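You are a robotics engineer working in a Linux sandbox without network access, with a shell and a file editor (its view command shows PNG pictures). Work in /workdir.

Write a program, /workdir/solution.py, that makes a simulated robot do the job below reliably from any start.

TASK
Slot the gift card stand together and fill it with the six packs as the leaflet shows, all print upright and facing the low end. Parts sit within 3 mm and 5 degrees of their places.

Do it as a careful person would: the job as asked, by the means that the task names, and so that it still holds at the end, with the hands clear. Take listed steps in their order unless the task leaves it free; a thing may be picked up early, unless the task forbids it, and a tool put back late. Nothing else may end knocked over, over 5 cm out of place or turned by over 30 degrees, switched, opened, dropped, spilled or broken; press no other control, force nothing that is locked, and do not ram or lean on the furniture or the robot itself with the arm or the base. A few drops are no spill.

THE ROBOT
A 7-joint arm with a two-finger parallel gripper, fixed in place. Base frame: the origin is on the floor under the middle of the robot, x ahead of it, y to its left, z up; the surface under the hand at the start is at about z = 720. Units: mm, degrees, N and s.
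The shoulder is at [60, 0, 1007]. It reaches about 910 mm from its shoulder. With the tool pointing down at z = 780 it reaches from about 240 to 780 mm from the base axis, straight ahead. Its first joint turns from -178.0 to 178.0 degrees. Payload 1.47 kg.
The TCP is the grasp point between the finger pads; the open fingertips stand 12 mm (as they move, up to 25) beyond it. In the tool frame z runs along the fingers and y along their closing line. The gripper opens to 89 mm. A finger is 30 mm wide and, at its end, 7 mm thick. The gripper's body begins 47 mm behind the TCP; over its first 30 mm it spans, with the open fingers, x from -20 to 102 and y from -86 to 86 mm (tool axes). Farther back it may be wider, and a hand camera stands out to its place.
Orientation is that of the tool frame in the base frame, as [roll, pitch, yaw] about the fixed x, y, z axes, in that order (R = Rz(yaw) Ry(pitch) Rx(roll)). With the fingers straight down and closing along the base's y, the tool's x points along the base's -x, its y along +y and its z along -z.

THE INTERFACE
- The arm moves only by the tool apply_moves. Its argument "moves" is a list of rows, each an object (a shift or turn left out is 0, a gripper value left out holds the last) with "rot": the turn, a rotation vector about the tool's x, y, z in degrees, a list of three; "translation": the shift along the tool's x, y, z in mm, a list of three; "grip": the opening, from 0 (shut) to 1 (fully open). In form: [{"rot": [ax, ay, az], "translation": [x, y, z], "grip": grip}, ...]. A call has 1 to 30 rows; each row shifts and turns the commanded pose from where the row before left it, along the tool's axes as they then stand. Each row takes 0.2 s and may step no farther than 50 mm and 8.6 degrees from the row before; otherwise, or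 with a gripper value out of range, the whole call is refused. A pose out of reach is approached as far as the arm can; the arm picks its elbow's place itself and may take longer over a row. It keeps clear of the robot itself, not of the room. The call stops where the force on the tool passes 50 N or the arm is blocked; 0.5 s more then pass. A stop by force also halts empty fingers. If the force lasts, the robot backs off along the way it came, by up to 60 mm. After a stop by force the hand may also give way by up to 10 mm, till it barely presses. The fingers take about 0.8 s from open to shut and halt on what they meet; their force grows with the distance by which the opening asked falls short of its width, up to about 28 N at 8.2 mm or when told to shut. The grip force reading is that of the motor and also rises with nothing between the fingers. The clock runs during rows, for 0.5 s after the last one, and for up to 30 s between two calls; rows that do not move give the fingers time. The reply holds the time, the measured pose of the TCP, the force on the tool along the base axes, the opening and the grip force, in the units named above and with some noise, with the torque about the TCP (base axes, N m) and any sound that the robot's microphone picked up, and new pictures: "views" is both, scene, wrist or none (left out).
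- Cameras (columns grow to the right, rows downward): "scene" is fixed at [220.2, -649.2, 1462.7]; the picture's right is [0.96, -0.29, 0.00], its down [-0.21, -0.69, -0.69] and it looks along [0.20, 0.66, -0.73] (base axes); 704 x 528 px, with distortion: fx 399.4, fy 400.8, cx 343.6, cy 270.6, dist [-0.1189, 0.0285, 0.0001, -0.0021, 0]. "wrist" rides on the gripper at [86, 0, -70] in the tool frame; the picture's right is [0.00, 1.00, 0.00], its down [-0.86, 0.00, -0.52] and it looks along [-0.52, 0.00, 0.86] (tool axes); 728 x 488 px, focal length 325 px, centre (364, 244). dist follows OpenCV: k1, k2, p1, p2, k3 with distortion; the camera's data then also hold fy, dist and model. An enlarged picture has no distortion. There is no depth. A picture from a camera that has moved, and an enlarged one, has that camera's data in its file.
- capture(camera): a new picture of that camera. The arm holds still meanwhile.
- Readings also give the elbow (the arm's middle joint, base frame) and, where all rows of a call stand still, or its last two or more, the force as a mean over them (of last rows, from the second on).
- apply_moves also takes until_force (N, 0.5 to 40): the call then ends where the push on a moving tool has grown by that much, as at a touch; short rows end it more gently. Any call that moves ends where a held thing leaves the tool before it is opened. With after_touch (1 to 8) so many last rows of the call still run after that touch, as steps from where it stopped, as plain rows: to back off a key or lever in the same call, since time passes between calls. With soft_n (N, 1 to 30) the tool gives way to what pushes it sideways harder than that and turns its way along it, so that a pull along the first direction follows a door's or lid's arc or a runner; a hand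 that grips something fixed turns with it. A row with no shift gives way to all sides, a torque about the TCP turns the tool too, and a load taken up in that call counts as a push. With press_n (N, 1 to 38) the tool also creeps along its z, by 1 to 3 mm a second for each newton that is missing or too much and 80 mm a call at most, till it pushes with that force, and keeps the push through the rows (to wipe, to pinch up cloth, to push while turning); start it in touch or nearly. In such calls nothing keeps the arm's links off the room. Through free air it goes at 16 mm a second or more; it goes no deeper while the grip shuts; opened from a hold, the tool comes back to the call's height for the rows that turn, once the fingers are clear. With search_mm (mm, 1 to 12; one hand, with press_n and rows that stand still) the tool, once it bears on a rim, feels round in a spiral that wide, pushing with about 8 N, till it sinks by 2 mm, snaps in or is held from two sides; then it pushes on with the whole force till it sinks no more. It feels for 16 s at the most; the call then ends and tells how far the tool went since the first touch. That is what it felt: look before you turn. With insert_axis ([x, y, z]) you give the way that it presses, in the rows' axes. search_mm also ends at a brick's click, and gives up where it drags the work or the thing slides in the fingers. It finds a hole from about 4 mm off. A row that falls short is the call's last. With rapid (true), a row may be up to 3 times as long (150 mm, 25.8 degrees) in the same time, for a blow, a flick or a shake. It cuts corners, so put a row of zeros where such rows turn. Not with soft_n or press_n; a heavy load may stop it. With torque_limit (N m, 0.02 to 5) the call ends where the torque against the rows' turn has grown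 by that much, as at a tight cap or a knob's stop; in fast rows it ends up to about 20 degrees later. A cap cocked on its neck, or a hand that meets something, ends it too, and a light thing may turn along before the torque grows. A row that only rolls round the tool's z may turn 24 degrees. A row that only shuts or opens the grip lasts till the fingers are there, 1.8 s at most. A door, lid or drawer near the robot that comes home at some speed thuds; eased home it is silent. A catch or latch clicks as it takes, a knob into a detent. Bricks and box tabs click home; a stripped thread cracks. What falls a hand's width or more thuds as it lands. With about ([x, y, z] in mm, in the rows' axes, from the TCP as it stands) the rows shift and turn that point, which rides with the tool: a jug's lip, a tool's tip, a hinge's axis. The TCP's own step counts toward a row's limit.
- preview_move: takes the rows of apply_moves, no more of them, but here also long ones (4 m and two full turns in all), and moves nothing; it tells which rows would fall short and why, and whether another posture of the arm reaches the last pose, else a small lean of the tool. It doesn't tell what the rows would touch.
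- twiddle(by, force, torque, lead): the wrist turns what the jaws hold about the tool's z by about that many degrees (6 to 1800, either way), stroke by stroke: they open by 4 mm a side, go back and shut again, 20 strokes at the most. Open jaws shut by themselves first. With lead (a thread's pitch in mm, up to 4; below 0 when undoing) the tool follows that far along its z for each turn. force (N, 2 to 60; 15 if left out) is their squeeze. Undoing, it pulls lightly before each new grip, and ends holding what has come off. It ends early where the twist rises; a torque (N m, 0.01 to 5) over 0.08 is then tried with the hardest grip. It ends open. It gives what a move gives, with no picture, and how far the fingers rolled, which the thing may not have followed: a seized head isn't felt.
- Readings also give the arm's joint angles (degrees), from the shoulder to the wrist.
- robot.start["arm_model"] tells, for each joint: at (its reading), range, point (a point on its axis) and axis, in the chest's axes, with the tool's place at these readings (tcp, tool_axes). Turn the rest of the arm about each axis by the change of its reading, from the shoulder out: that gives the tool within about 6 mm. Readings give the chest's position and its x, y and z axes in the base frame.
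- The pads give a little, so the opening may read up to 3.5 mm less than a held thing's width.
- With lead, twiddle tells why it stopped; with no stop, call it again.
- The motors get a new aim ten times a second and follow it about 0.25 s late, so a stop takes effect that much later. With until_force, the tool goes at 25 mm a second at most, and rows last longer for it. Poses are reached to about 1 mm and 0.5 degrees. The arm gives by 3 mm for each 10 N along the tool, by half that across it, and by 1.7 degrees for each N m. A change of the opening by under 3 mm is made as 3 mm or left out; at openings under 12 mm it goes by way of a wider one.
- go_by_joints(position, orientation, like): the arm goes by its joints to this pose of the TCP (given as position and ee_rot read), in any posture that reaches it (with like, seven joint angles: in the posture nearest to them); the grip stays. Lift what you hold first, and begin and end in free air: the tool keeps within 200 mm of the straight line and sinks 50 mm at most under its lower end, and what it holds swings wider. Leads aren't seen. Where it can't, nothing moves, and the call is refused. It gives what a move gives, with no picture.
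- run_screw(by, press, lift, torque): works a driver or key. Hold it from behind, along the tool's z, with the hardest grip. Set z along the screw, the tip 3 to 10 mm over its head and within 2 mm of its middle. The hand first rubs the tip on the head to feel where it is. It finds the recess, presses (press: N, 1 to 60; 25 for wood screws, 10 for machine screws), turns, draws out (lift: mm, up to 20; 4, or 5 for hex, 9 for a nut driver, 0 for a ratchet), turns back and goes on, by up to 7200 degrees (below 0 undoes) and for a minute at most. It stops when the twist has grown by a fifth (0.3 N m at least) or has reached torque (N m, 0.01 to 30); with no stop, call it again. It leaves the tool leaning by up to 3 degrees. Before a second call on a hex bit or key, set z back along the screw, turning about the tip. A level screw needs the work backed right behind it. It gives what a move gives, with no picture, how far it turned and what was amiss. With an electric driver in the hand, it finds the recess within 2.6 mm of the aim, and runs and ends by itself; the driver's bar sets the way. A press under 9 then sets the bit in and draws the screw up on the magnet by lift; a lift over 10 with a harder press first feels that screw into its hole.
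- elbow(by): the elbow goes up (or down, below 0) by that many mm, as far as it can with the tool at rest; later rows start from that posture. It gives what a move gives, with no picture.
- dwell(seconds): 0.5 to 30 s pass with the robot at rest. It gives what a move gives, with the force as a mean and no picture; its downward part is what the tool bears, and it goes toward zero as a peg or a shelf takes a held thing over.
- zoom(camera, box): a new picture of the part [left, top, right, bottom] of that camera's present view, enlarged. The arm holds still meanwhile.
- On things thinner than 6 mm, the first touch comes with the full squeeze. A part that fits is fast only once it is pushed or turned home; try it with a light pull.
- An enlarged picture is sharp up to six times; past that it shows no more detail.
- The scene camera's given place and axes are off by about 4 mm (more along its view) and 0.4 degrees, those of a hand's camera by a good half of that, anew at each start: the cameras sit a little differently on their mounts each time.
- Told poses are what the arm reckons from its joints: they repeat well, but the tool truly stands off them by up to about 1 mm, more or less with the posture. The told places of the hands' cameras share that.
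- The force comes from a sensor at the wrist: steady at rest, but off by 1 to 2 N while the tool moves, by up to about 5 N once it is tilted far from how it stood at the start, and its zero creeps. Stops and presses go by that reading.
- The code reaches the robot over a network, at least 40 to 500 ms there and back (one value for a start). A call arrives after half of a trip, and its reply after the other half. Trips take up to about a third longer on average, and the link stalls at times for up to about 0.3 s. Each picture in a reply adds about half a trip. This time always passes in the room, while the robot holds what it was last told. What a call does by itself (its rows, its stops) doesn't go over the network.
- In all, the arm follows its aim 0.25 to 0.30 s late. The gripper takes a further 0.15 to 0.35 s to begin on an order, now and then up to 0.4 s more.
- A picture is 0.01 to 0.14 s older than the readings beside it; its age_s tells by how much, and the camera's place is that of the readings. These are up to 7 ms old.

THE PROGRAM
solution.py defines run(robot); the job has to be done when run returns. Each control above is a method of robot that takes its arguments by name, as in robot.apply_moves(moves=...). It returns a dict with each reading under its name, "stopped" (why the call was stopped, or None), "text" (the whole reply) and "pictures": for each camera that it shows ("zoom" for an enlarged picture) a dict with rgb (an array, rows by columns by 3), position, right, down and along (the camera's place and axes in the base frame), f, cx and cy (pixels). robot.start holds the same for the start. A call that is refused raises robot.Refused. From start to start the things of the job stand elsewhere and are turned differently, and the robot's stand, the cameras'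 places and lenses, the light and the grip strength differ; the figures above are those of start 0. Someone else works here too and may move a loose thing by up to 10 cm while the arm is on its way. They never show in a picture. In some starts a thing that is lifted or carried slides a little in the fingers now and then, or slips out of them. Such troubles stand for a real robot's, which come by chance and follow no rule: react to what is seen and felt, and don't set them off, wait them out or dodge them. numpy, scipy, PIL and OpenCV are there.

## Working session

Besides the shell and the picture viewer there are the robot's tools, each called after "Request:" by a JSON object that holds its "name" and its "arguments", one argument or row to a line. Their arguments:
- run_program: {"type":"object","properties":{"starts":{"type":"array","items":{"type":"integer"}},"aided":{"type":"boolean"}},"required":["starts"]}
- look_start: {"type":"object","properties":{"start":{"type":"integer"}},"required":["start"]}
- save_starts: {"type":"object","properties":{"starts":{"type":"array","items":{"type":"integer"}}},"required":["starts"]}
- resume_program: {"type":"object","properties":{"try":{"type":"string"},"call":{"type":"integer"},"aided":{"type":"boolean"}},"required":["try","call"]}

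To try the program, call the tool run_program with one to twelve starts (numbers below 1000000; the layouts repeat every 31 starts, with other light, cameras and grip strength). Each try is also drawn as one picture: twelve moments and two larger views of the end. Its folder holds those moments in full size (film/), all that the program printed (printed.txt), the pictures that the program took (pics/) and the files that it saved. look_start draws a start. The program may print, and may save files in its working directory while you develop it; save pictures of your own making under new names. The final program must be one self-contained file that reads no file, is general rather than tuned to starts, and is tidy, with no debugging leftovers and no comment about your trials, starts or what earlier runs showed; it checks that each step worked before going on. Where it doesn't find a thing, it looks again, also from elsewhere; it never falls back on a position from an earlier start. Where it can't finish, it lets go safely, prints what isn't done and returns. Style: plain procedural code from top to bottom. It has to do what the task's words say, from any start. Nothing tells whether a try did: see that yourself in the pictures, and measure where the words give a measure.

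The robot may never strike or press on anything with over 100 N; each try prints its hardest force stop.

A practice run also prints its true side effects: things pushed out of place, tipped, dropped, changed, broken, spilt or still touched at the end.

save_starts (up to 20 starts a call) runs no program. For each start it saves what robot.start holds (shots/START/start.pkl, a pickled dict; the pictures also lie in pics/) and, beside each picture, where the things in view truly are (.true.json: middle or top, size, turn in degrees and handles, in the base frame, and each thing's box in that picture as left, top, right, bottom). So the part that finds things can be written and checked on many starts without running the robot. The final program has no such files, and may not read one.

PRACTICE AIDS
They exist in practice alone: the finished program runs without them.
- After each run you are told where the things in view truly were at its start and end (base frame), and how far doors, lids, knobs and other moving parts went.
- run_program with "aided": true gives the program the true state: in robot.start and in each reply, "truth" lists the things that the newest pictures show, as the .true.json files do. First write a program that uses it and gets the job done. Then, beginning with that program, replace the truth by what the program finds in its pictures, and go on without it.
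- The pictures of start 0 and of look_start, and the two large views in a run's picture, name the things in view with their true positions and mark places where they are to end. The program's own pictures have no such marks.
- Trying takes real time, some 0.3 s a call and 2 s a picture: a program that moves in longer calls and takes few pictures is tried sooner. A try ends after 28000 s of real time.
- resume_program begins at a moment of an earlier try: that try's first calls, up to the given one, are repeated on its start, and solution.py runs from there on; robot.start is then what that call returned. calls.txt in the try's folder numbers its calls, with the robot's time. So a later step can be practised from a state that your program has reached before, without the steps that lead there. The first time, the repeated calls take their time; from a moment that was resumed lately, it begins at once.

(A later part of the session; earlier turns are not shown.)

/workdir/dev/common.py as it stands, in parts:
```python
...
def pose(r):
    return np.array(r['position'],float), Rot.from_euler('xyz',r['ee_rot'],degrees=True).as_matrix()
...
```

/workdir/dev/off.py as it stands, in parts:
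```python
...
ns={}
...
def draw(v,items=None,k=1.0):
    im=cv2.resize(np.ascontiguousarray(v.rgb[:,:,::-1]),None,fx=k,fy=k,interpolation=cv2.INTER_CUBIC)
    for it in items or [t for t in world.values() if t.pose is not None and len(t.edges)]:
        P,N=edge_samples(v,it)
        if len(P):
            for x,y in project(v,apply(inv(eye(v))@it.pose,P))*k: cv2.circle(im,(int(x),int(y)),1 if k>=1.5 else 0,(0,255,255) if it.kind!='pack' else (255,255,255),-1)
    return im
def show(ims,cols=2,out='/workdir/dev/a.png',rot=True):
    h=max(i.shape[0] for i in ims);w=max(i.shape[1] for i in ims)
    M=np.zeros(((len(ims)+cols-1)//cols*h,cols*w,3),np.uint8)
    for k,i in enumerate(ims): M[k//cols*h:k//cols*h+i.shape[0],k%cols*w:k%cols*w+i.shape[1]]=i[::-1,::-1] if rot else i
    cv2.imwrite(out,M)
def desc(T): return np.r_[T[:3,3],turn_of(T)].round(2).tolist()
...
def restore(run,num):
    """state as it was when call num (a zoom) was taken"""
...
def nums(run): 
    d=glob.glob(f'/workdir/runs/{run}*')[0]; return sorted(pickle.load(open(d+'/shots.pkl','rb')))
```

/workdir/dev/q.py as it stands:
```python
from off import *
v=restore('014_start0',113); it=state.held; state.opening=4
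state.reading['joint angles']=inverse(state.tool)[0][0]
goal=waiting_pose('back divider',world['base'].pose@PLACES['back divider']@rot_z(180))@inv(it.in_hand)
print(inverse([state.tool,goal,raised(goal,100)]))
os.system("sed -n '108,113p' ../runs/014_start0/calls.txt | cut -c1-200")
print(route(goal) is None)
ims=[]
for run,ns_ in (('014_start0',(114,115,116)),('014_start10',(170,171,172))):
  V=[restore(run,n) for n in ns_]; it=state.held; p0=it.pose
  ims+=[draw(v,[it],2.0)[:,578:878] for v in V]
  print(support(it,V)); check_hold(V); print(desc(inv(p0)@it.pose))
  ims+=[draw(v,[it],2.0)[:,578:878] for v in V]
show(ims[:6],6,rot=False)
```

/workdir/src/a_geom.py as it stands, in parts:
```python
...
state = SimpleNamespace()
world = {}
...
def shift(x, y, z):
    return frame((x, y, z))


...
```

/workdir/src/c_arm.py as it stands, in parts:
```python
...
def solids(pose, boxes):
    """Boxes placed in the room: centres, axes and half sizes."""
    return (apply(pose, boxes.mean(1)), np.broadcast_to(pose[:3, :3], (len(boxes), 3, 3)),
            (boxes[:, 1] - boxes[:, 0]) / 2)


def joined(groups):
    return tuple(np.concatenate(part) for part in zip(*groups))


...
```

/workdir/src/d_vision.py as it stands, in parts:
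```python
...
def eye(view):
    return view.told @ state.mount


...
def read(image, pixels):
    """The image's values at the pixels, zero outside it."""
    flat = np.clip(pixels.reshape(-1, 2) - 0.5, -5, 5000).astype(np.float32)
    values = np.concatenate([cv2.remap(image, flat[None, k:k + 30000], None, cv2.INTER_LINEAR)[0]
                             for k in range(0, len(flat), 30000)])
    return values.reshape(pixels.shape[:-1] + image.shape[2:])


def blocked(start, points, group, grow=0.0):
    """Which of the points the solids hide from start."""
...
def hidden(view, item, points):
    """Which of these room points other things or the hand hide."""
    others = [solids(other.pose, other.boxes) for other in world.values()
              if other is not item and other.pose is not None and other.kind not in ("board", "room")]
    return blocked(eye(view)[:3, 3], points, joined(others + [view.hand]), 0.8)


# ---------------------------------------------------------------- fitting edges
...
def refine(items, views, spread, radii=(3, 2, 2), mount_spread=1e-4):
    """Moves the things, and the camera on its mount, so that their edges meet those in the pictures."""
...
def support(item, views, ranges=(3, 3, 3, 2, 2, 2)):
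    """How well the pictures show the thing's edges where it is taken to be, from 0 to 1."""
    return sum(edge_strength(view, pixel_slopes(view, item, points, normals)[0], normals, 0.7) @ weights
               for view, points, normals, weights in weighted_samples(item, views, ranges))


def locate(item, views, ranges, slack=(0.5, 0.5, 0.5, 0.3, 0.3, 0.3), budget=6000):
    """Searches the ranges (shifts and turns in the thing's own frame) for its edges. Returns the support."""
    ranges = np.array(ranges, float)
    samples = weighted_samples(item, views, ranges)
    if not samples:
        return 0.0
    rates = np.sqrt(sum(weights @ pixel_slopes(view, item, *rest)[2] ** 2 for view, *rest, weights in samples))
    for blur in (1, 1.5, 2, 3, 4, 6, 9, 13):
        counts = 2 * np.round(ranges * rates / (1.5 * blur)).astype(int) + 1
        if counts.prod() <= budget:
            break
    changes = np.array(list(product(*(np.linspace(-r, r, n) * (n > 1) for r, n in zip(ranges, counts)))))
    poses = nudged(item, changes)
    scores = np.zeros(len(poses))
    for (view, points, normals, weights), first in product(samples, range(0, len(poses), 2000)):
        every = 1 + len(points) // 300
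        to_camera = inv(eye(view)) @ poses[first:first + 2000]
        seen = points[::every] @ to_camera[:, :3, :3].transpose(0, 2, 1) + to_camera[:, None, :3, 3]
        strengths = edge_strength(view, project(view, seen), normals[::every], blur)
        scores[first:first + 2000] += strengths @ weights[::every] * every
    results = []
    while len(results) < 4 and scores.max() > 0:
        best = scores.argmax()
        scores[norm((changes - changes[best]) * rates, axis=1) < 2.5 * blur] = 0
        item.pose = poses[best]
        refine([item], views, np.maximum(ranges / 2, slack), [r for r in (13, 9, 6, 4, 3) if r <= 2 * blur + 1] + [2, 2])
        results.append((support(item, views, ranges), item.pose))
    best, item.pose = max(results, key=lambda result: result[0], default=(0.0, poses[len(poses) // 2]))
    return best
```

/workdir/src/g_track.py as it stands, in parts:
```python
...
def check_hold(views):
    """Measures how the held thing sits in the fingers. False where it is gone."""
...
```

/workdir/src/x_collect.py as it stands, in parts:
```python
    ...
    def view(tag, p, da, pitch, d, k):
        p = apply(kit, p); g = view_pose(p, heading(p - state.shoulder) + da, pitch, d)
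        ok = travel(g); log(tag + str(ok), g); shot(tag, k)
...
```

View /workdir/dev/a.png

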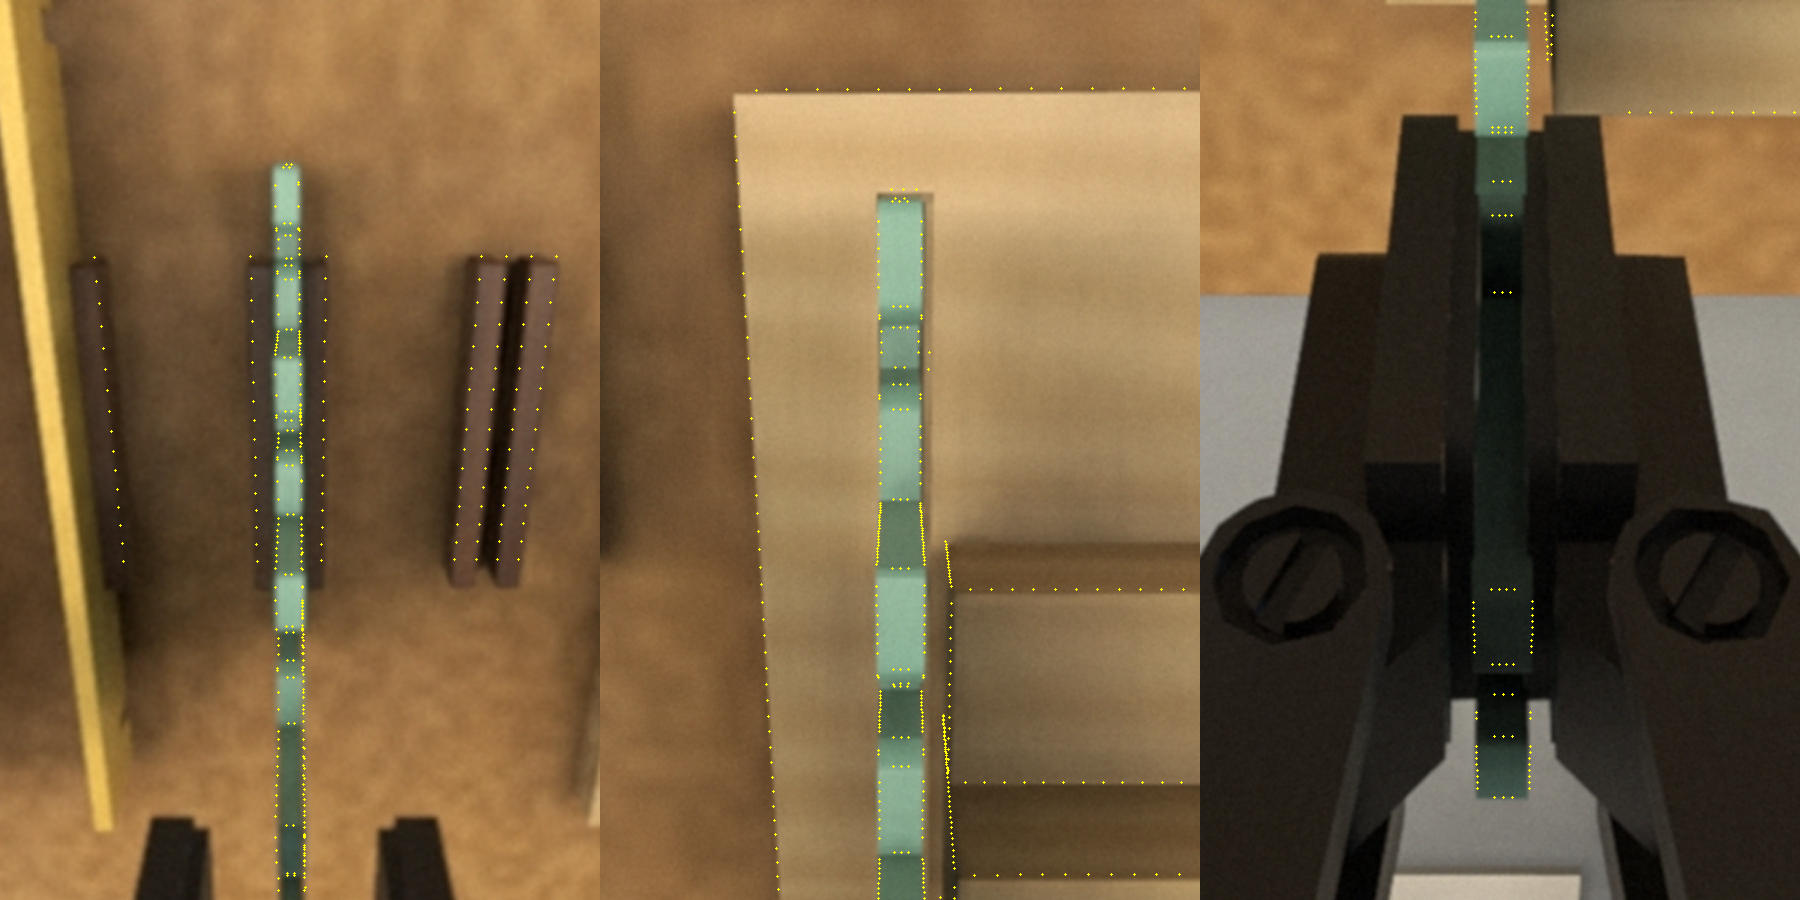

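```bash
cd /workdir/dev; sed -i "s/restore('014_start0',113)/restore('014_start0',114)/" q.py; python3 q.py
```

```text
108 225.9 s zoom
109 227.5 s apply_moves
110 231.3 s apply_moves
111 233.1 s apply_moves
112 235.7 s apply_moves
113 241.6 s apply_moves
(array([[ -75.70233223,   32.0528088 ,    0.        ,  114.21286076,
          84.61953708,   59.02850671, -141.09637223],
       [  17.20333531,   14.90942401,    0.        ,  122.89700496,
         -59.23791347,   79.96191981,  139.25229894],
       [  18.29889668,    5.14758847,    0.        ,  119.09124022,
         -57.31958526,   87.82594854,  128.09314211]]), array([ True,  True,  True]))
True
0.867655377873142
  hold 0.812520627887316 [3.0, -0.2, 5.4] [0.7, -1.3, -0.0]
[4.22, 0.53, 3.23, 0.73, -1.31, -0.01]
0.5330748229669199
  hold 0.8202033024465991 [2.4, 0.1, 5.8] [0.1, 0.9, 0.4]
[1.6, -0.39, 7.28, 0.12, 0.89, 0.36]
```

View /workdir/dev/a.png

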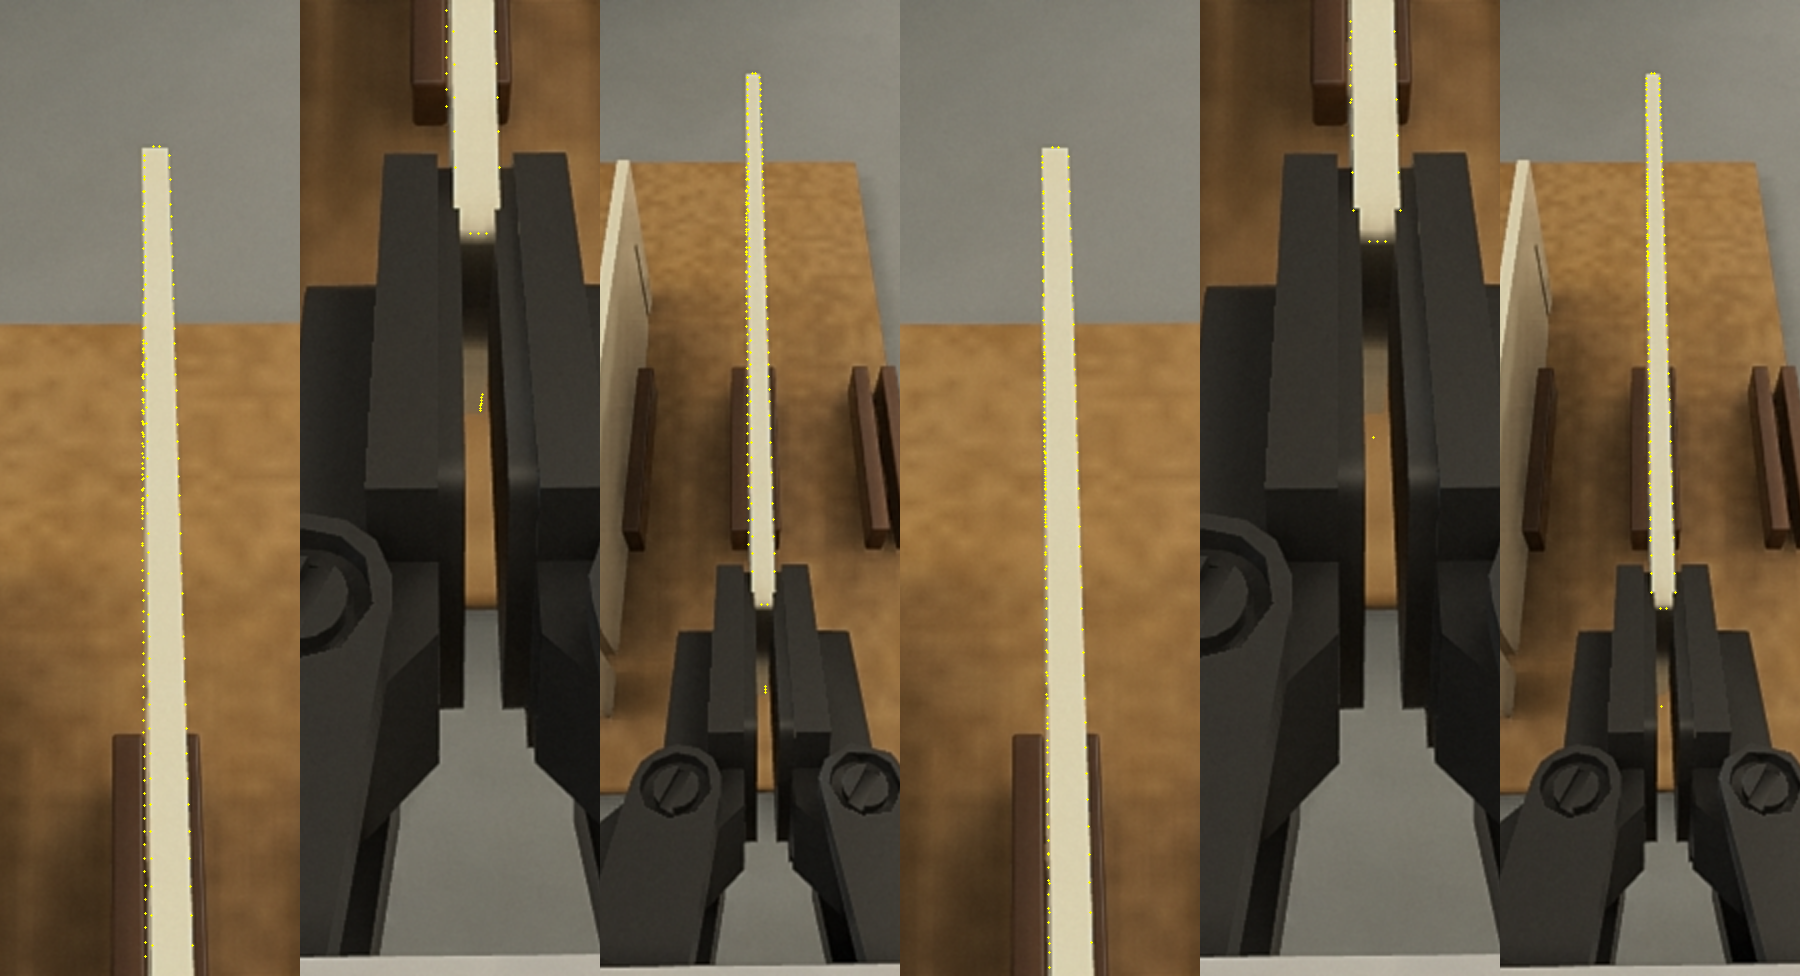

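```bash
cd /workdir/dev; cat > q.py <<'E'
from off import *
ns['trace']=lambda *a:None
import re
def groups(run):
    L=open(glob.glob(f'../runs/{run}*')[0]+'/log.txt').read().split('\n'); N=nums(run); out=[]; first=None
    for l in L:
        m=re.match(r'\s*[\d.]+ #(\d+)\s+(\w+)',l)
        if not m: continue
        n=int(m[1])
        if m[2]=='gripped': first=None
        if m[2]=='hold':
            first=first or (n-2 if n-2 in N and n-1 in N else n)
            if n-1 in N and n-2 in N: out.append((first,(n-2,n-1,n)))
    return out
for run in ('013','014_start0','014_start10','014_start7'):
  for first,g in groups(run):
    restore(run,first); ref=state.held.in_hand.copy(); o=''
    if state.held.kind=='pack': continue
    for gam in (1,1.6,2.2):
        V=[restore(run,n) for n in g]; it=state.held; it.in_hand=ref; it.pose=p0=state.tool@ref
        for v in V: v.image=cv2.GaussianBlur(255*(v.rgb.astype(np.float32)/255)**gam,(0,0),0.8)+8/gam**2
        check_hold(V); d=desc(shift(*-it.pivot)@inv(p0)@it.pose@shift(*it.pivot)); o+=f" | {d[0]:5.1f} {d[2]:5.1f} {d[4]:5.1f}"
    print(run[-7:],g[2],it.kind[:6].ljust(6),o)
E
python3 q.py
```

```text
013 48 side    |  -0.1   1.0   0.1 |  -0.1   0.9   0.1 |  -0.0   0.9   0.1
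013 73 side    |   0.5   0.8   0.1 |   0.5   0.8   0.1 |   0.4   0.8  -0.0
013 81 side    |   0.8   0.5   2.9 |   0.9   0.3   3.0 |   0.9   0.3   3.0
013 107 header  |  -0.6   1.6   0.4 |  -1.1   1.1   0.3 |  -1.4   0.9   0.2
013 133 divide  |   1.0   1.3  -2.0 |   0.9   1.6  -2.1 |   0.9   1.9  -2.3
013 142 divide  |   0.1  -0.9  -1.4 |   0.0  -0.8  -1.5 |   0.0  -0.3  -1.7
013 170 divide  |   0.2   1.1  -0.2 |   0.1   1.1  -0.2 |   0.0   1.0  -0.2
013 198 front   |  -0.6  -1.7  -3.3 |  -0.7  -1.8  -3.3 |  -0.7  -1.8  -3.3
_start0 44 side    |  -0.1   1.2  -0.3 |  -0.1   1.1  -0.2 |  -0.1   1.0  -0.2
_start0 65 side    |  -0.3   0.5  -0.1 |  -0.4   0.5  -0.2 |  -0.4   0.5  -0.2
_start0 73 side    |  -0.4   0.6  -0.1 |  -0.4   0.7  -0.2 |  -0.5   0.8  -0.2
_start0 95 header  |   0.9   2.3   0.2 |   0.4   1.8   0.1 |   0.3   1.7   0.0
_start0 116 divide  |   3.0   5.4  -1.3 |   0.1  -0.2   0.0 |   0.0   0.2  -0.1
start10 43 side    |  -0.3   0.7  -0.3 |  -0.3   0.7  -0.4 |  -0.3   0.7  -0.4
start10 64 side    |  -0.0  -0.0  -0.1 |  -0.0  -0.0  -0.1 |  -0.0  -0.0  -0.1
start10 72 side    |   0.2  -0.0  -0.2 |   0.5  -0.6   0.0 |   0.1   0.0  -0.3
start10 80 side    |  -0.1  -0.3  -0.1 |  -0.1  -0.3  -0.1 |  -0.1  -0.3  -0.1
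start10 88 side    |  -0.6   0.2  -0.2 |  -0.6   0.3  -0.2 |  -0.6   0.3  -0.3
start10 96 side    |  -0.5   0.3  -0.3 |  -0.5   0.4  -0.3 |  -0.5   0.4  -0.3
start10 105 side    |  -0.8   0.8  -0.4 |  -0.8   0.8  -0.4 |  -0.8   0.8  -0.5
start10 122 side    |   0.4  -0.1   0.1 |  -0.1   0.5  -0.5 |  -0.1   0.6  -0.5
start10 130 side    |   0.6  -0.6   0.1 |   0.5  -0.6   0.1 |   0.4  -0.4  -0.1
start10 151 header  |  -0.3   0.9   0.2 |  -0.4   0.8   0.1 |  -0.6   0.6   0.1
start10 172 divide  |   2.4   5.8   0.9 |   4.5  10.0  -2.6 |   4.1   9.2  -2.4
start10 187 divide  |   3.2   6.6  -3.4 |   3.1   6.3  -3.3 |   3.1   6.3  -3.3
_start7 43 side    |  -0.0   0.3   0.1 |   0.0   0.2   0.1 |   0.0   0.1   0.1
_start7 65 side    |   0.4   0.4   0.4 |   0.3   0.4   0.3 |   0.3   0.5   0.1
_start7 73 side    |   0.2  -0.0   0.1 |   0.1   0.0   0.1 |   0.1   0.0   0.1
_start7 94 header  |  -0.8   1.1  -0.1 |  -0.9   1.1  -0.1 |  -1.4   0.5  -0.3
_start7 118 divide  |  -0.8  -1.3  -0.1 |  -0.8  -1.2  -0.1 |  -0.8  -1.0  -0.2
_start7 140 divide  |   2.9   7.1  -1.8 |  -0.7   0.1  -0.0 |  -0.8  -0.1  -0.0
_start7 164 front   |  -1.1  -2.3   0.4 |  -1.1  -2.3   0.4 |  -1.1  -2.4   0.4
```

```bash
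cd /workdir; python3 - <<'E'
s=open('src/d_vision.py').read()
s=s.replace('''    others = [solids(other.pose, other.boxes) for other in world.values()
              if other is not item and other.pose is not None and other.kind not in ("board", "room")]
    return blocked(eye(view)[:3, 3], points, joined(others + [view.hand]), 0.8)
''','''    others = [solids(other.pose, other.boxes) for other in world.values()
              if other is not item and other.pose is not None and other.kind not in ("board", "room")]
    behind_hand = blocked(eye(view)[:3, 3], points, view.hand, 0 if item is state.held else 0.8)
    return behind_hand | blocked(eye(view)[:3, 3], points, joined(others), 0.8) if others else behind_hand
''')
old=s[s.index('    results = []\n    while len(results) < 4'):]
new='''    refine([item], views, np.maximum(ranges / 6, slack))
    results = [(support(item, views, ranges) + STAYING, item.pose)]
    while len(results) < 4 and scores.max() > 0:
        best = scores.argmax()
        scores[norm((changes - changes[best]) * rates, axis=1) < 2.5 * blur] = 0
        item.pose = poses[best]
        refine([item], views, np.maximum(ranges / 2, slack), [r for r in (13, 9, 6, 4, 3) if r <= 2 * blur + 1] + [2, 2])
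        results.append((support(item, views, ranges), item.pose))
    item.pose = max(results, key=lambda result: result[0])[1]
    return support(item, views, ranges)


'''
s=s.replace(old,new.replace('STAYING','0.04'))
s=s.replace('''Searches the ranges (shifts and turns in the thing's own frame) for its edges. Returns the support."""''','''Searches the ranges (shifts and turns in the thing's own frame) for its edges. Returns the support.

    The pose that the thing was taken to have wins unless another is clearly better.
    """''')
open('src/d_vision.py','w').write(s)
E
cd dev; sed -i 's/for gam in (1,1.6,2.2):/for gam in (1,2.2):/' q.py; cat >> q.py <<'E'
V=[restore('014_start10',n) for n in (170,171,172)]; it=state.held; ims=[draw(v,[it],2.0)[:,578:878] for v in V]; check_hold(V)
show(ims+[draw(v,[it],2.0)[:,578:878] for v in V],6,rot=False)
E
python3 q.py | grep -v side
```

```text
013 107 header  |  -0.5   1.7   0.4 |  -1.3   0.9   0.2
013 133 divide  |   0.9   1.1  -2.0 |   0.7   1.5  -2.2
013 142 divide  |   0.1  -1.0  -1.4 |  -0.1  -0.7  -1.6
013 170 divide  |   0.1   0.8  -0.1 |  -0.1   0.8  -0.2
013 198 front   |  -0.8  -2.0  -3.2 |  -0.8  -2.0  -3.2
_start0 95 header  |   0.4   0.7   0.2 |  -0.4  -0.1  -0.1
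_start0 116 divide  |   0.5   0.2  -0.0 |   0.1   0.3  -0.2
start10 151 header  |  -0.4   0.8   0.2 |  -0.6   0.5   0.1
start10 172 divide  |   0.3   0.2  -0.1 |   0.1   0.4  -0.2
start10 187 divide  |   5.4  11.5  -4.5 |   3.0   6.3  -3.3
_start7 94 header  |   3.4  -3.0  -5.0 |   0.4  -6.2  -6.2
_start7 118 divide  |  -0.6  -0.5  -0.3 |  -0.8  -1.1  -0.2
_start7 140 divide  |  -0.7  -0.0  -0.0 |  -0.6  -0.3   0.1
_start7 164 front   |  -1.1  -2.4   0.4 |  -1.1  -2.5   0.4
```

View /workdir/dev/a.png

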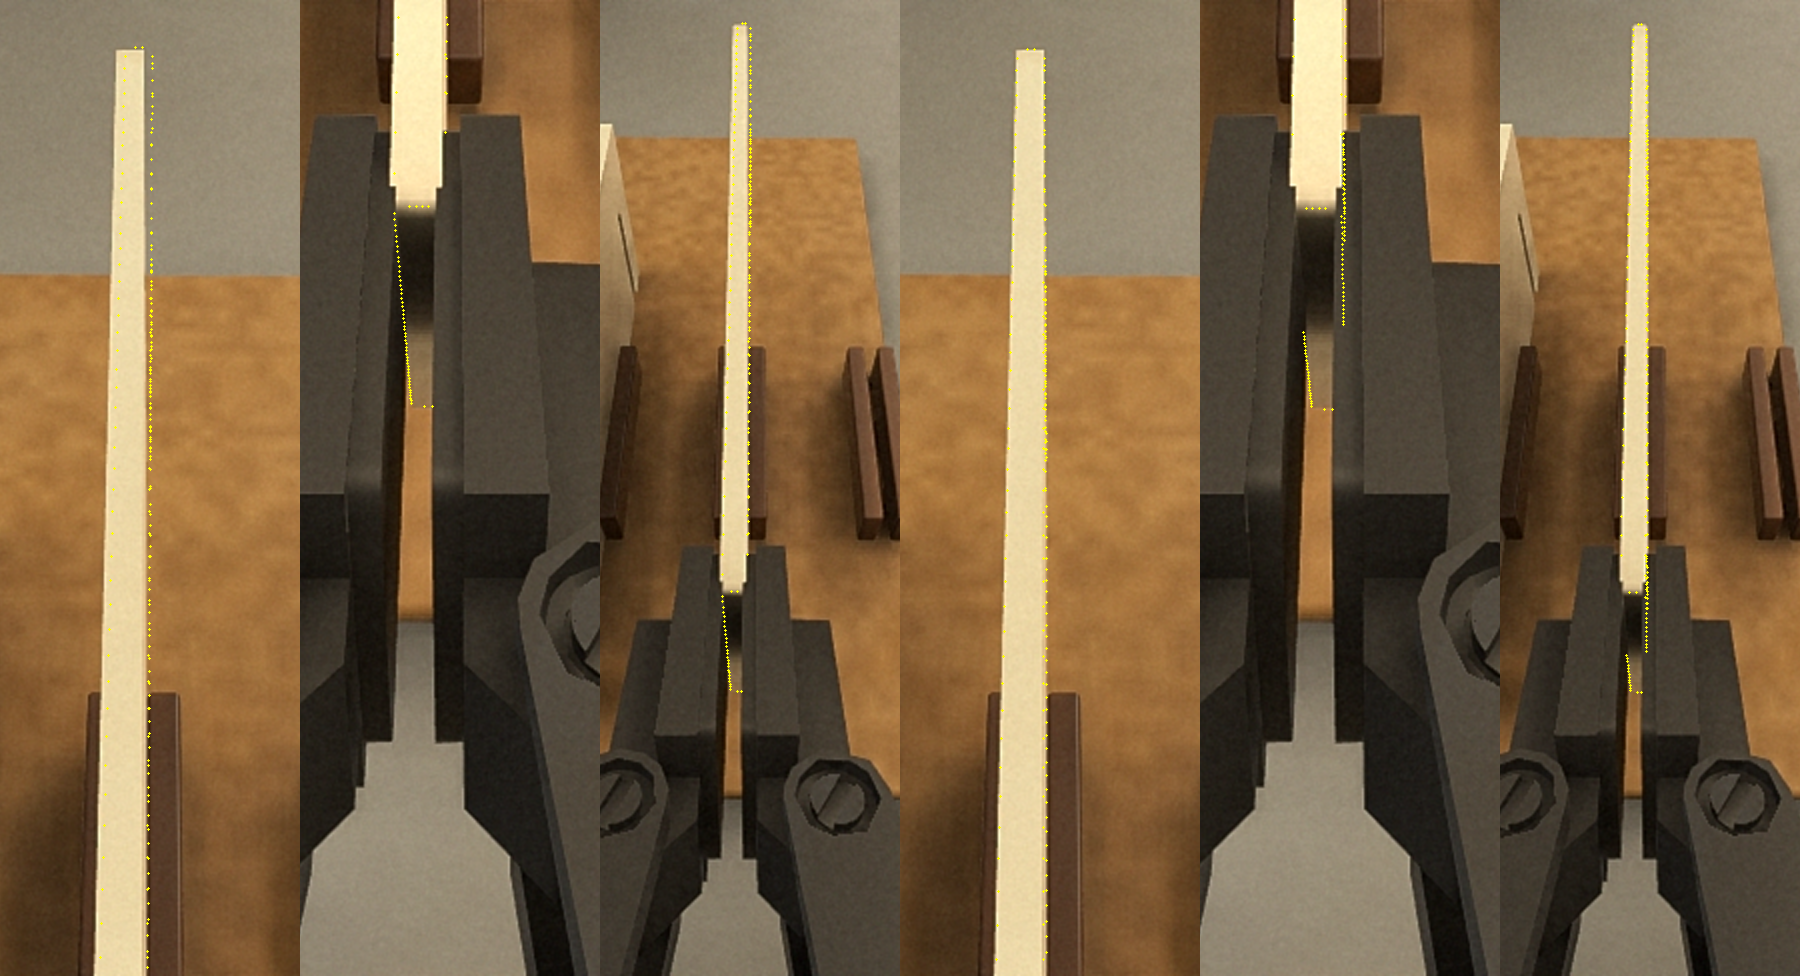

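```bash
cd /workdir && ls && wc -l src/*.py && cat dev/mk.sh && cat src/a_geom.py src/b_parts.py src/c_arm.py
```

```text
__pycache__
dev
pics
runs
shots
solution.py
src
start0
   97 src/a_geom.py
   93 src/b_parts.py
  216 src/c_arm.py
  208 src/d_vision.py
  147 src/e_colour.py
  151 src/f_survey.py
  115 src/g_track.py
  148 src/h_plan.py
  150 src/i_move.py
   59 src/j_run.py
   49 src/x_collect.py
   47 src/z_trace.py
 1480 total
#!/bin/bash
cd /workdir; python3 dev/build.py solution.py src/[a-w]_*.py src/z_trace.py $@ && python3 -m py_compile solution.py && (python3 -m pyflakes solution.py 2>/dev/null | head); wc -l solution.py
"""Slots the gift card stand together and fills it with the six packs.

Every thing is a set of boxes with a pose. The wrist camera finds the poses by
fitting the boxes' edges to its pictures, and every move is checked against them.
Lengths are in mm and angles in degrees.
"""
from itertools import product
from types import SimpleNamespace

import cv2
import numpy as np
from numpy.linalg import inv, norm
from scipy.optimize import least_squares
from scipy.spatial.transform import Rotation

TABLE = 720
state = SimpleNamespace()
world = {}


# ---------------------------------------------------------------- poses

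def frame(at=(0, 0, 0), turn=(0, 0, 0)):
    pose = np.eye(4)
    pose[:3, :3] = cv2.Rodrigues(np.radians(np.array(turn, float)))[0]
    pose[:3, 3] = at
    return pose


def frames(changes):
    poses = np.tile(np.eye(4), (len(changes), 1, 1))
    poses[:, :3, :3] = Rotation.from_rotvec(changes[:, 3:], degrees=True).as_matrix()
    poses[:, :3, 3] = changes[:, :3]
    return poses


def shift(x, y, z):
    return frame((x, y, z))


def rot_x(angle):
    return frame(turn=(angle, 0, 0))


def rot_y(angle):
    return frame(turn=(0, angle, 0))


def rot_z(angle):
    return frame(turn=(0, 0, angle))


def backed(pose, distance):
    return pose @ shift(0, 0, -distance)


def raised(pose, height):
    return shift(0, 0, height) @ pose


def apply(pose, points):
    return np.asarray(points, float) @ pose[:3, :3].T + pose[:3, 3]


def turn_of(pose):
    return Rotation.from_matrix(pose[..., :3, :3]).as_rotvec(degrees=True)


def cos(angle):
    return np.cos(np.radians(angle))


def sin(angle):
    return np.sin(np.radians(angle))


def heading(vector):
    return np.degrees(np.arctan2(vector[1], vector[0]))


def wrap(angle):
    return (angle + 180) % 360 - 180


def between(start, end, step=10.0, turn=4.0):
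    """Poses on the straight way from start to end, without start."""
    change = inv(start) @ end
    spin = turn_of(change)
    count = int(max(1, np.ceil(norm(change[:3, 3]) / step), np.ceil(norm(spin) / turn)))
    return [start @ frame(change[:3, 3] * k / count, spin * k / count) for k in range(1, count + 1)]


def box(x, y, z):
    """A box from its three ranges; a single number stands for plus and minus that much."""
    return np.array([sorted(r) if np.ndim(r) else (-r, r) for r in (x, y, z)], float).T


# ---------------------------------------------------------------- the things

RACK = {"left side": 130, "right side": 176, "front": 222, "front divider": 268, "back divider": 314, "header": 360}
PANELS = ("left side", "right side", "header", "back divider", "front divider", "front")
PACKS = ("purple", "teal", "orange", "green", "red", "blue")
PLACES = {"left side": shift(-74, 0, -8) @ rot_z(90), "right side": shift(74, 0, -8) @ rot_z(90),
          "header": shift(0, 39, 56), "back divider": shift(0, 13, 28), "front divider": shift(0, -13, 0),
          "front": shift(0, -39, 0), "purple": shift(-40, 26, 98.5), "teal": shift(40, 26, 98.5),
          "orange": shift(-40, 0, 70.5), "green": shift(40, 0, 70.5), "red": shift(-40, -26, 42.5),
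          "blue": shift(40, -26, 42.5)}
TINTS = {"red": (0.9, -0.14), "orange": (0.45, -0.78), "green": (-0.45, -0.48), "teal": (-0.63, -0.04),
         "blue": (-0.3, 0.37), "purple": (0.26, 0.39), "side": (-0.25, -0.08), "header": (0.32, 0.1),
         "front": (0.17, -0.75), "divider": (0.06, -0.17), "cork": (0.27, -0.42), "grey": (0, 0)}


def thing(kind, boxes, edges, pose=None):
    return SimpleNamespace(kind=kind, boxes=np.array(boxes), edges=np.array(edges, float), pose=pose,
                           pivot=np.zeros(3), in_hand=None, taken_from=None, failed=[], placed=False, label_seen=False)


def box_edges(corners, bottom=True):
    """The edges of a box as pairs of points."""
    edges = []
    for axis, first, second in product(range(3), range(2), range(2)):
        ends = corners.copy()
        ends[:, (axis + 1) % 3] = corners[first, (axis + 1) % 3]
        ends[:, (axis + 2) % 3] = corners[second, (axis + 2) % 3]
        if bottom or ends[1, 2] > corners[0, 2]:
            edges.append(ends)
    return edges


def block(kind, corners, pose=None):
    return thing(kind, [corners], box_edges(corners), pose)


def panel(kind, columns):
    """A 4 mm panel made of columns (left, right, bottom, top); x runs along it and z up from its foot."""
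    points = [(x, top) for left, right, _, top in columns for x in (left, right)]
    points += [(x, bottom) for left, right, bottom, _ in columns[::-1] for x in (right, left)]
    points = np.array([a for a, b in zip(points, points[1:] + points[:1]) if a != b])
    before, after = points - np.roll(points, 1, 0), np.roll(points, -1, 0) - points
    chamfer = (norm(before, axis=1) == 2) & (norm(after, axis=1) == 2)
    outline = points[((before * after).sum(1) == 0) & ~chamfer]
    edges = []
    for (x, z), (next_x, next_z) in zip(outline, np.roll(outline, -1, 0)):
        edges += [[(x, y, z), (next_x, y, next_z)] for y in (-2, 2)] + [[(x, -2, z), (x, 2, z)]]
    return thing(kind, [box(column[:2], 2, column[2:]) for column in columns], edges)


def side_panel():
    cuts, depths = (-13, -4.5, -2.5, 2.5, 4.5, 13), (0, 2, 16, 2, 0)
    return panel("side", [(x + cuts[k], x + cuts[k + 1], 0, top - depths[k])
                          for x, top in ((-39, 36), (-13, 64), (13, 92), (39, 120)) for k in range(5)])


def cross_panel(kind, height, slot):
    cuts, depths = (-90, -78.5, -76.5, -71.5, -69.5, 69.5, 71.5, 76.5, 78.5, 90), (0, 2, slot, 2)
    return panel(kind, [(cuts[k], cuts[k + 1], depths[k % 4], height) for k in range(9)])


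def stand_base():
    boxes = [box(95, 64, (-16, 0)), box(68, (-10.3, 15.7), (0, 28)), box(68, (15.7, 47), (0, 56))]
    boxes += [box(9, (y - 9, y + 9), (z, z + 12)) for y, z in ((-26, 0), (0, 28), (26, 56))]
    edges = [edge for corners in boxes for edge in box_edges(corners, bottom=False)]
    for x in (-74, 74):
        edges += box_edges(box((x - 3.4, x + 3.4), 53.5, (0, 0.01)), bottom=False)
    return thing("base", boxes, [edge for edge in edges if norm(edge[1] - edge[0]) > 1])


def kit_board():
    """The board with the holders of panels and packs; its origin is the middle of its top."""
    holders = [box((u + side * 2.5, u + side * 7.5), (-75, -5), (0, 12)) for u in RACK.values() for side in (-1, 1)]
    holders += [box((u - 15, u + 15), (v - 2.5, v + 2.5), (0, 8))
                for u in (-335, -246) for v in (-54, -28, 15, 41, 84, 110)]
    boxes = [box(370, 150, (-9, 0))] + holders
    return thing("board", boxes, [edge for corners in boxes for edge in box_edges(corners, bottom=False)
                                  if norm(edge[1] - edge[0]) > 20])


def leaflet():
    """The sheet that leans on its easel; the origin is the middle of its lower edge on the table."""
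    lines = [[(-200, 0, z), (200, 0, z)] for z in (7, 94, 181, 268)]
    lines += [[(x, 0, 94), (x, 0, 268)] for x in (-200, -100, 0, 100, 200)]
    boxes = [box(210, (0.58 * z, 0.58 * z + 60), (z - 26, z)) for z in range(26, 261, 26)]
    return thing("leaflet", boxes, apply(rot_x(-30), box_edges(box(210, (0, 4), (0, 299))) + lines))


def corners_of(item):
    """The corners of the box round the thing, in its own frame."""
    return np.array(list(product(*zip(item.boxes[:, 0].min(0), item.boxes[:, 1].max(0)))))


# ---------------------------------------------------------------- arm and hand

CAMERA = np.array([[0, -0.855, -0.518, 86], [1, 0, 0, 0], [0, -0.518, 0.855, -70], [0, 0, 0, 1]])
JOINT_LOW = np.array([-165, -100, -170, 36, -165, 15])
JOINT_HIGH = np.array([165, 105, 170, 160, 165, 165])


def tip_length(opening):
    """How far the fingertips stand beyond the TCP."""
    return np.sqrt(55 ** 2 - (opening / 2 - 9) ** 2) - 30


def hand_boxes(opening):
    tip, gap = tip_length(opening), opening / 2
    elbow = np.interp(opening, (0, 25, 58, 89), (53, 64, 78, 87))
    boxes = []
    for side in (-1, 1):
        boxes += [box(16, (side * gap, side * (gap + 7)), (tip - 41, tip)),
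                  box(8, (side * (gap + 7), side * (gap + 15)), (tip - 41, tip - 8)),
                  box(14, (side * (gap + 5), side * (gap + 24)), (tip - 62, tip - 36)),
                  box(8, (side * (gap + 20), side * elbow), (-95, tip - 52))]
    return np.array(boxes + [
        box(24, 52, (-75, -47)), box(37, 52, (-150, -75)), box((-58, -32), 28, (-122, -82)),
        box((73, 112), 15, (-102, -64)), box((36, 80), 8, (-132, -85)), box(40, (-56, 40), (-292, -150))])


def forward(joints):
    """Tool poses, joint points and joint axes for rows of joint angles."""
    model = state.arm
    joints = np.atleast_2d(joints)
    pose = np.tile(state.chest, (len(joints), 1, 1))
    points, axes = [], []
    for k in range(7):
        axis, point = np.array(model["axis"][k]), np.array(model["point"][k])
        axis = axis / norm(axis)
        points.append(pose[:, :3, :3] @ point + pose[:, :3, 3])
        axes.append(pose[:, :3, :3] @ axis)
        angle = np.radians(joints[:, k] - model["at"][k])[:, None, None]
        cross = np.cross(np.eye(3), axis)
        step = np.tile(np.eye(4), (len(joints), 1, 1))
        step[:, :3, :3] += np.sin(angle) * cross + (1 - np.cos(angle)) * (cross @ cross)
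        step[:, :3, 3] = point - step[:, :3, :3] @ point
        pose = pose @ step
    tool = shift(*model["tcp"])
    tool[:3, :3] = np.array(model["tool_axes"]).T
    return pose @ tool, np.stack(points, 1), np.stack(axes, 1)


def inverse(poses):
    """Elbow-up joint angles that come nearest to each pose, and whether they reach it."""
    poses = np.reshape(poses, (-1, 4, 4))
    wrist = poses[:, :3, 3] - 247 * poses[:, :3, 2] - state.shoulder
    joints = np.tile([0.0, 0, 0, 90, 0, 90, 0], (len(poses), 1))
    joints[:, 0] = heading(wrist.T)
    start = forward(joints)[0]
    local = np.einsum("nji,njk->nik", start[:, :3, :3], poses[:, :3, :3])
    joints[:, 6] = heading((local[:, 0, 0] + local[:, 1, 1], local[:, 1, 0] - local[:, 0, 1]))
    for _ in range(30):
        now, points, axes = forward(joints)
        spin = Rotation.from_matrix(poses[:, :3, :3] @ now[:, :3, :3].transpose(0, 2, 1)).as_rotvec()
        error = np.hstack([poses[:, :3, 3] - now[:, :3, 3], 400 * spin])
        if abs(error).max() < 0.05:
            break
        slope = np.concatenate([np.cross(axes, now[:, None, :3, 3] - points), 400 * axes], 2)
        slope[:, 2] = 0
        for _ in range(2):
            pull = np.linalg.solve(slope.transpose(0, 2, 1) @ slope + 100 * np.eye(6), error[..., None])
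            change = np.degrees(slope @ pull)[..., 0]
            at_limit = np.where(change[:, :6] < 0, joints[:, :6] <= JOINT_LOW, joints[:, :6] >= JOINT_HIGH)
            slope[:, :6][at_limit] = 0
        joints += change / np.maximum(1, abs(change).max(1, keepdims=True) / 20)
        joints[:, :6] = np.clip(joints[:, :6], JOINT_LOW, JOINT_HIGH)
    joints[:, 6] = wrap(joints[:, 6])
    return joints, (abs(error).max(1) < 0.5) & (abs(joints[:, 6]) < roll_limit(joints))


def roll_limit(joints):
    """How far the hand can roll: a bent arm adds to the last joint's range by swinging its elbow."""
    return np.interp(joints[..., 3], (45, 95), (168, 187))


def solids(pose, boxes):
    """Boxes placed in the room: centres, axes and half sizes."""
    return (apply(pose, boxes.mean(1)), np.broadcast_to(pose[:3, :3], (len(boxes), 3, 3)),
            (boxes[:, 1] - boxes[:, 0]) / 2)


def joined(groups):
    return tuple(np.concatenate(part) for part in zip(*groups))


def obstacles(without=()):
    return joined([solids(thing.pose, thing.boxes) for name, thing in world.items()
                   if name not in without and thing is not state.held and thing.pose is not None])


def gap_between(first, second):
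    """A lower bound on the distance between two sets of solids, below zero where they overlap."""
    (centre_a, axes_a, half_a), (centre_b, axes_b, half_b) = first, second
    apart = centre_b[None] - centre_a[:, None]
    near = norm(np.maximum(abs(np.einsum("abi,bij->abj", apart, axes_b)) - half_b, 0), axis=2)
    a, b = np.nonzero(near - norm(half_a, axis=1)[:, None] < 40)
    if not len(a):
        return 40.0
    dir_a, dir_b = axes_a[a].transpose(0, 2, 1), axes_b[b].transpose(0, 2, 1)
    crossed = np.cross(dir_a[:, :, None], dir_b[:, None]).reshape(-1, 9, 3)
    length = norm(crossed, axis=2, keepdims=True)
    lines = np.concatenate([dir_a, dir_b, np.where(length > 0.01, crossed / (length + 1e-9), dir_a[:, :1])], 1)
    reach = abs(lines @ axes_a[a]) @ half_a[a][..., None] + abs(lines @ axes_b[b]) @ half_b[b][..., None]
    return min(40.0, (abs(lines @ apart[a, b][..., None]) - reach).max(1).min())


def arm_solids(joints):
    """The wrist and the forearm at each row of joint angles."""
    _, points, axes = forward(joints)
    groups = []
    for point, axis in zip(points, axes):
        pose = shift(*point[5])
        pose[:3, :3] = np.c_[np.cross(axis[5], axis[4]), axis[5], axis[4]]
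        groups.append(solids(pose, box(60, 85, (-330, 55))[None]))
    return groups


def clearance(poses, opening, others):
    """The least room for hand and arm at these tool poses; there is none where one is out of reach."""
    joints, reached = inverse(poses)
    if not reached.all() or abs(wrap(np.diff(joints, axis=0))).max(initial=0) > 60:
        return -np.inf
    return room_along(poses, joints, opening, others)


def room_along(poses, joints, opening, others, load=None):
    hand = hand_boxes(opening)
    groups = [solids(pose, hand) for pose in poses] + arm_solids(joints)
    if load:
        groups += [solids(pose @ load.in_hand, load.boxes) for pose in poses]
    return gap_between(joined(groups), others)


# ---------------------------------------------------------------- moving

def note(reading):
    state.reading = reading
    state.tool = shift(*reading["position"])
    state.tool[:3, :3] = Rotation.from_euler("xyz", reading["ee_rot"], degrees=True).as_matrix()
    if state.held:
        state.held.pose = state.tool @ state.held.in_hand


def follow(poses, **options):
    """Takes the tool through the poses, one row each. False where it was stopped or fell short."""
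    poses = [state.tool] + list(poses)
    changes = [inv(a) @ b for a, b in zip(poses, poses[1:])]
    rows = [{"translation": change[:3, 3].tolist(), "rot": turn_of(change).tolist()} for change in changes]
    rows.append({})
    for first in range(0, len(rows), 30):
        note(state.robot.apply_moves(moves=rows[first:first + 30], **options))
        if state.reading["stopped"]:
            return False
    return norm(state.tool[:3, 3] - poses[-1][:3, 3]) < 6


def slide(goal, step=10.0, **options):
    return follow(between(state.tool, goal, step), **options)


def set_opening(opening):
    note(state.robot.apply_moves(moves=[{"grip": opening / 89}, {}]))
    state.opening = opening


def route(goal):
    """Tool poses that lead up, over all things and down to the goal, or None."""
    others, ends = obstacles(), (state.tool, goal)
    heights = np.arange(0, 420, 30) + min(pose[2, 3] for pose in ends)
    (up, _), (down, reached) = (inverse([raised(pose, max(0, height - pose[2, 3])) for height in heights]) for pose in ends)
    if not reached[0]:
        return None
    roll = state.reading["joint angles"][6]
    up[:, 6] = roll + wrap(up[:, 6] - roll)
    nearer = up[0, 6] + wrap(down[0, 6] - up[0, 6])
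    roll = nearer if abs(nearer) < roll_limit(down[0]) - 3 else down[0, 6]
    down[:, 6] = roll + wrap(down[:, 6] - roll)
    room = min(room_along([pose], leg[:1], state.opening, others, state.held) for pose, leg in zip(ends, (up, down)))
    for needed, level in product((min(20, room - 1.5), min(6, room - 3, room / 2)), range(len(heights))):
        corners = [*up[:level + 1], *down[level::-1]]
        joints = np.vstack([np.linspace(a, b, int(np.ceil(abs(b - a).max() / 2)) + 1)[1:]
                            for a, b in zip(corners, corners[1:])] + [down[:1]])
        poses = forward(joints)[0]
        if room_along(poses, joints, state.opening, others, state.held) >= needed:
            return list(poses)
    return None


def travel(goal):
    """Moves clear of all things to the goal. False where there is no way or the arm was stopped."""
    poses = route(goal)
    if poses is None:
        trace("  NO ROUTE")
        return False
    rows = [state.tool]
    for pose in poses[:-1] + [goal]:
        change = inv(rows[-1]) @ pose
        if pose is goal or norm(change[:3, 3]) > 18 or norm(turn_of(change)) > 5:
            rows += between(rows[-1], pose, 45, 8.4)
    for attempt in range(2):
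        if follow(rows[1:] if attempt == 0 else between(state.tool, goal)):
            break
        if state.reading["stopped"] or norm(state.tool[:3, 3] - goal[:3, 3]) > 25:
            return False
    sag = forward(inverse(goal)[0])[1][0, 3, 2] - state.reading["elbow"][2]
    if sag > 25:
        note(state.robot.elbow(by=float(sag)))
    return True
```

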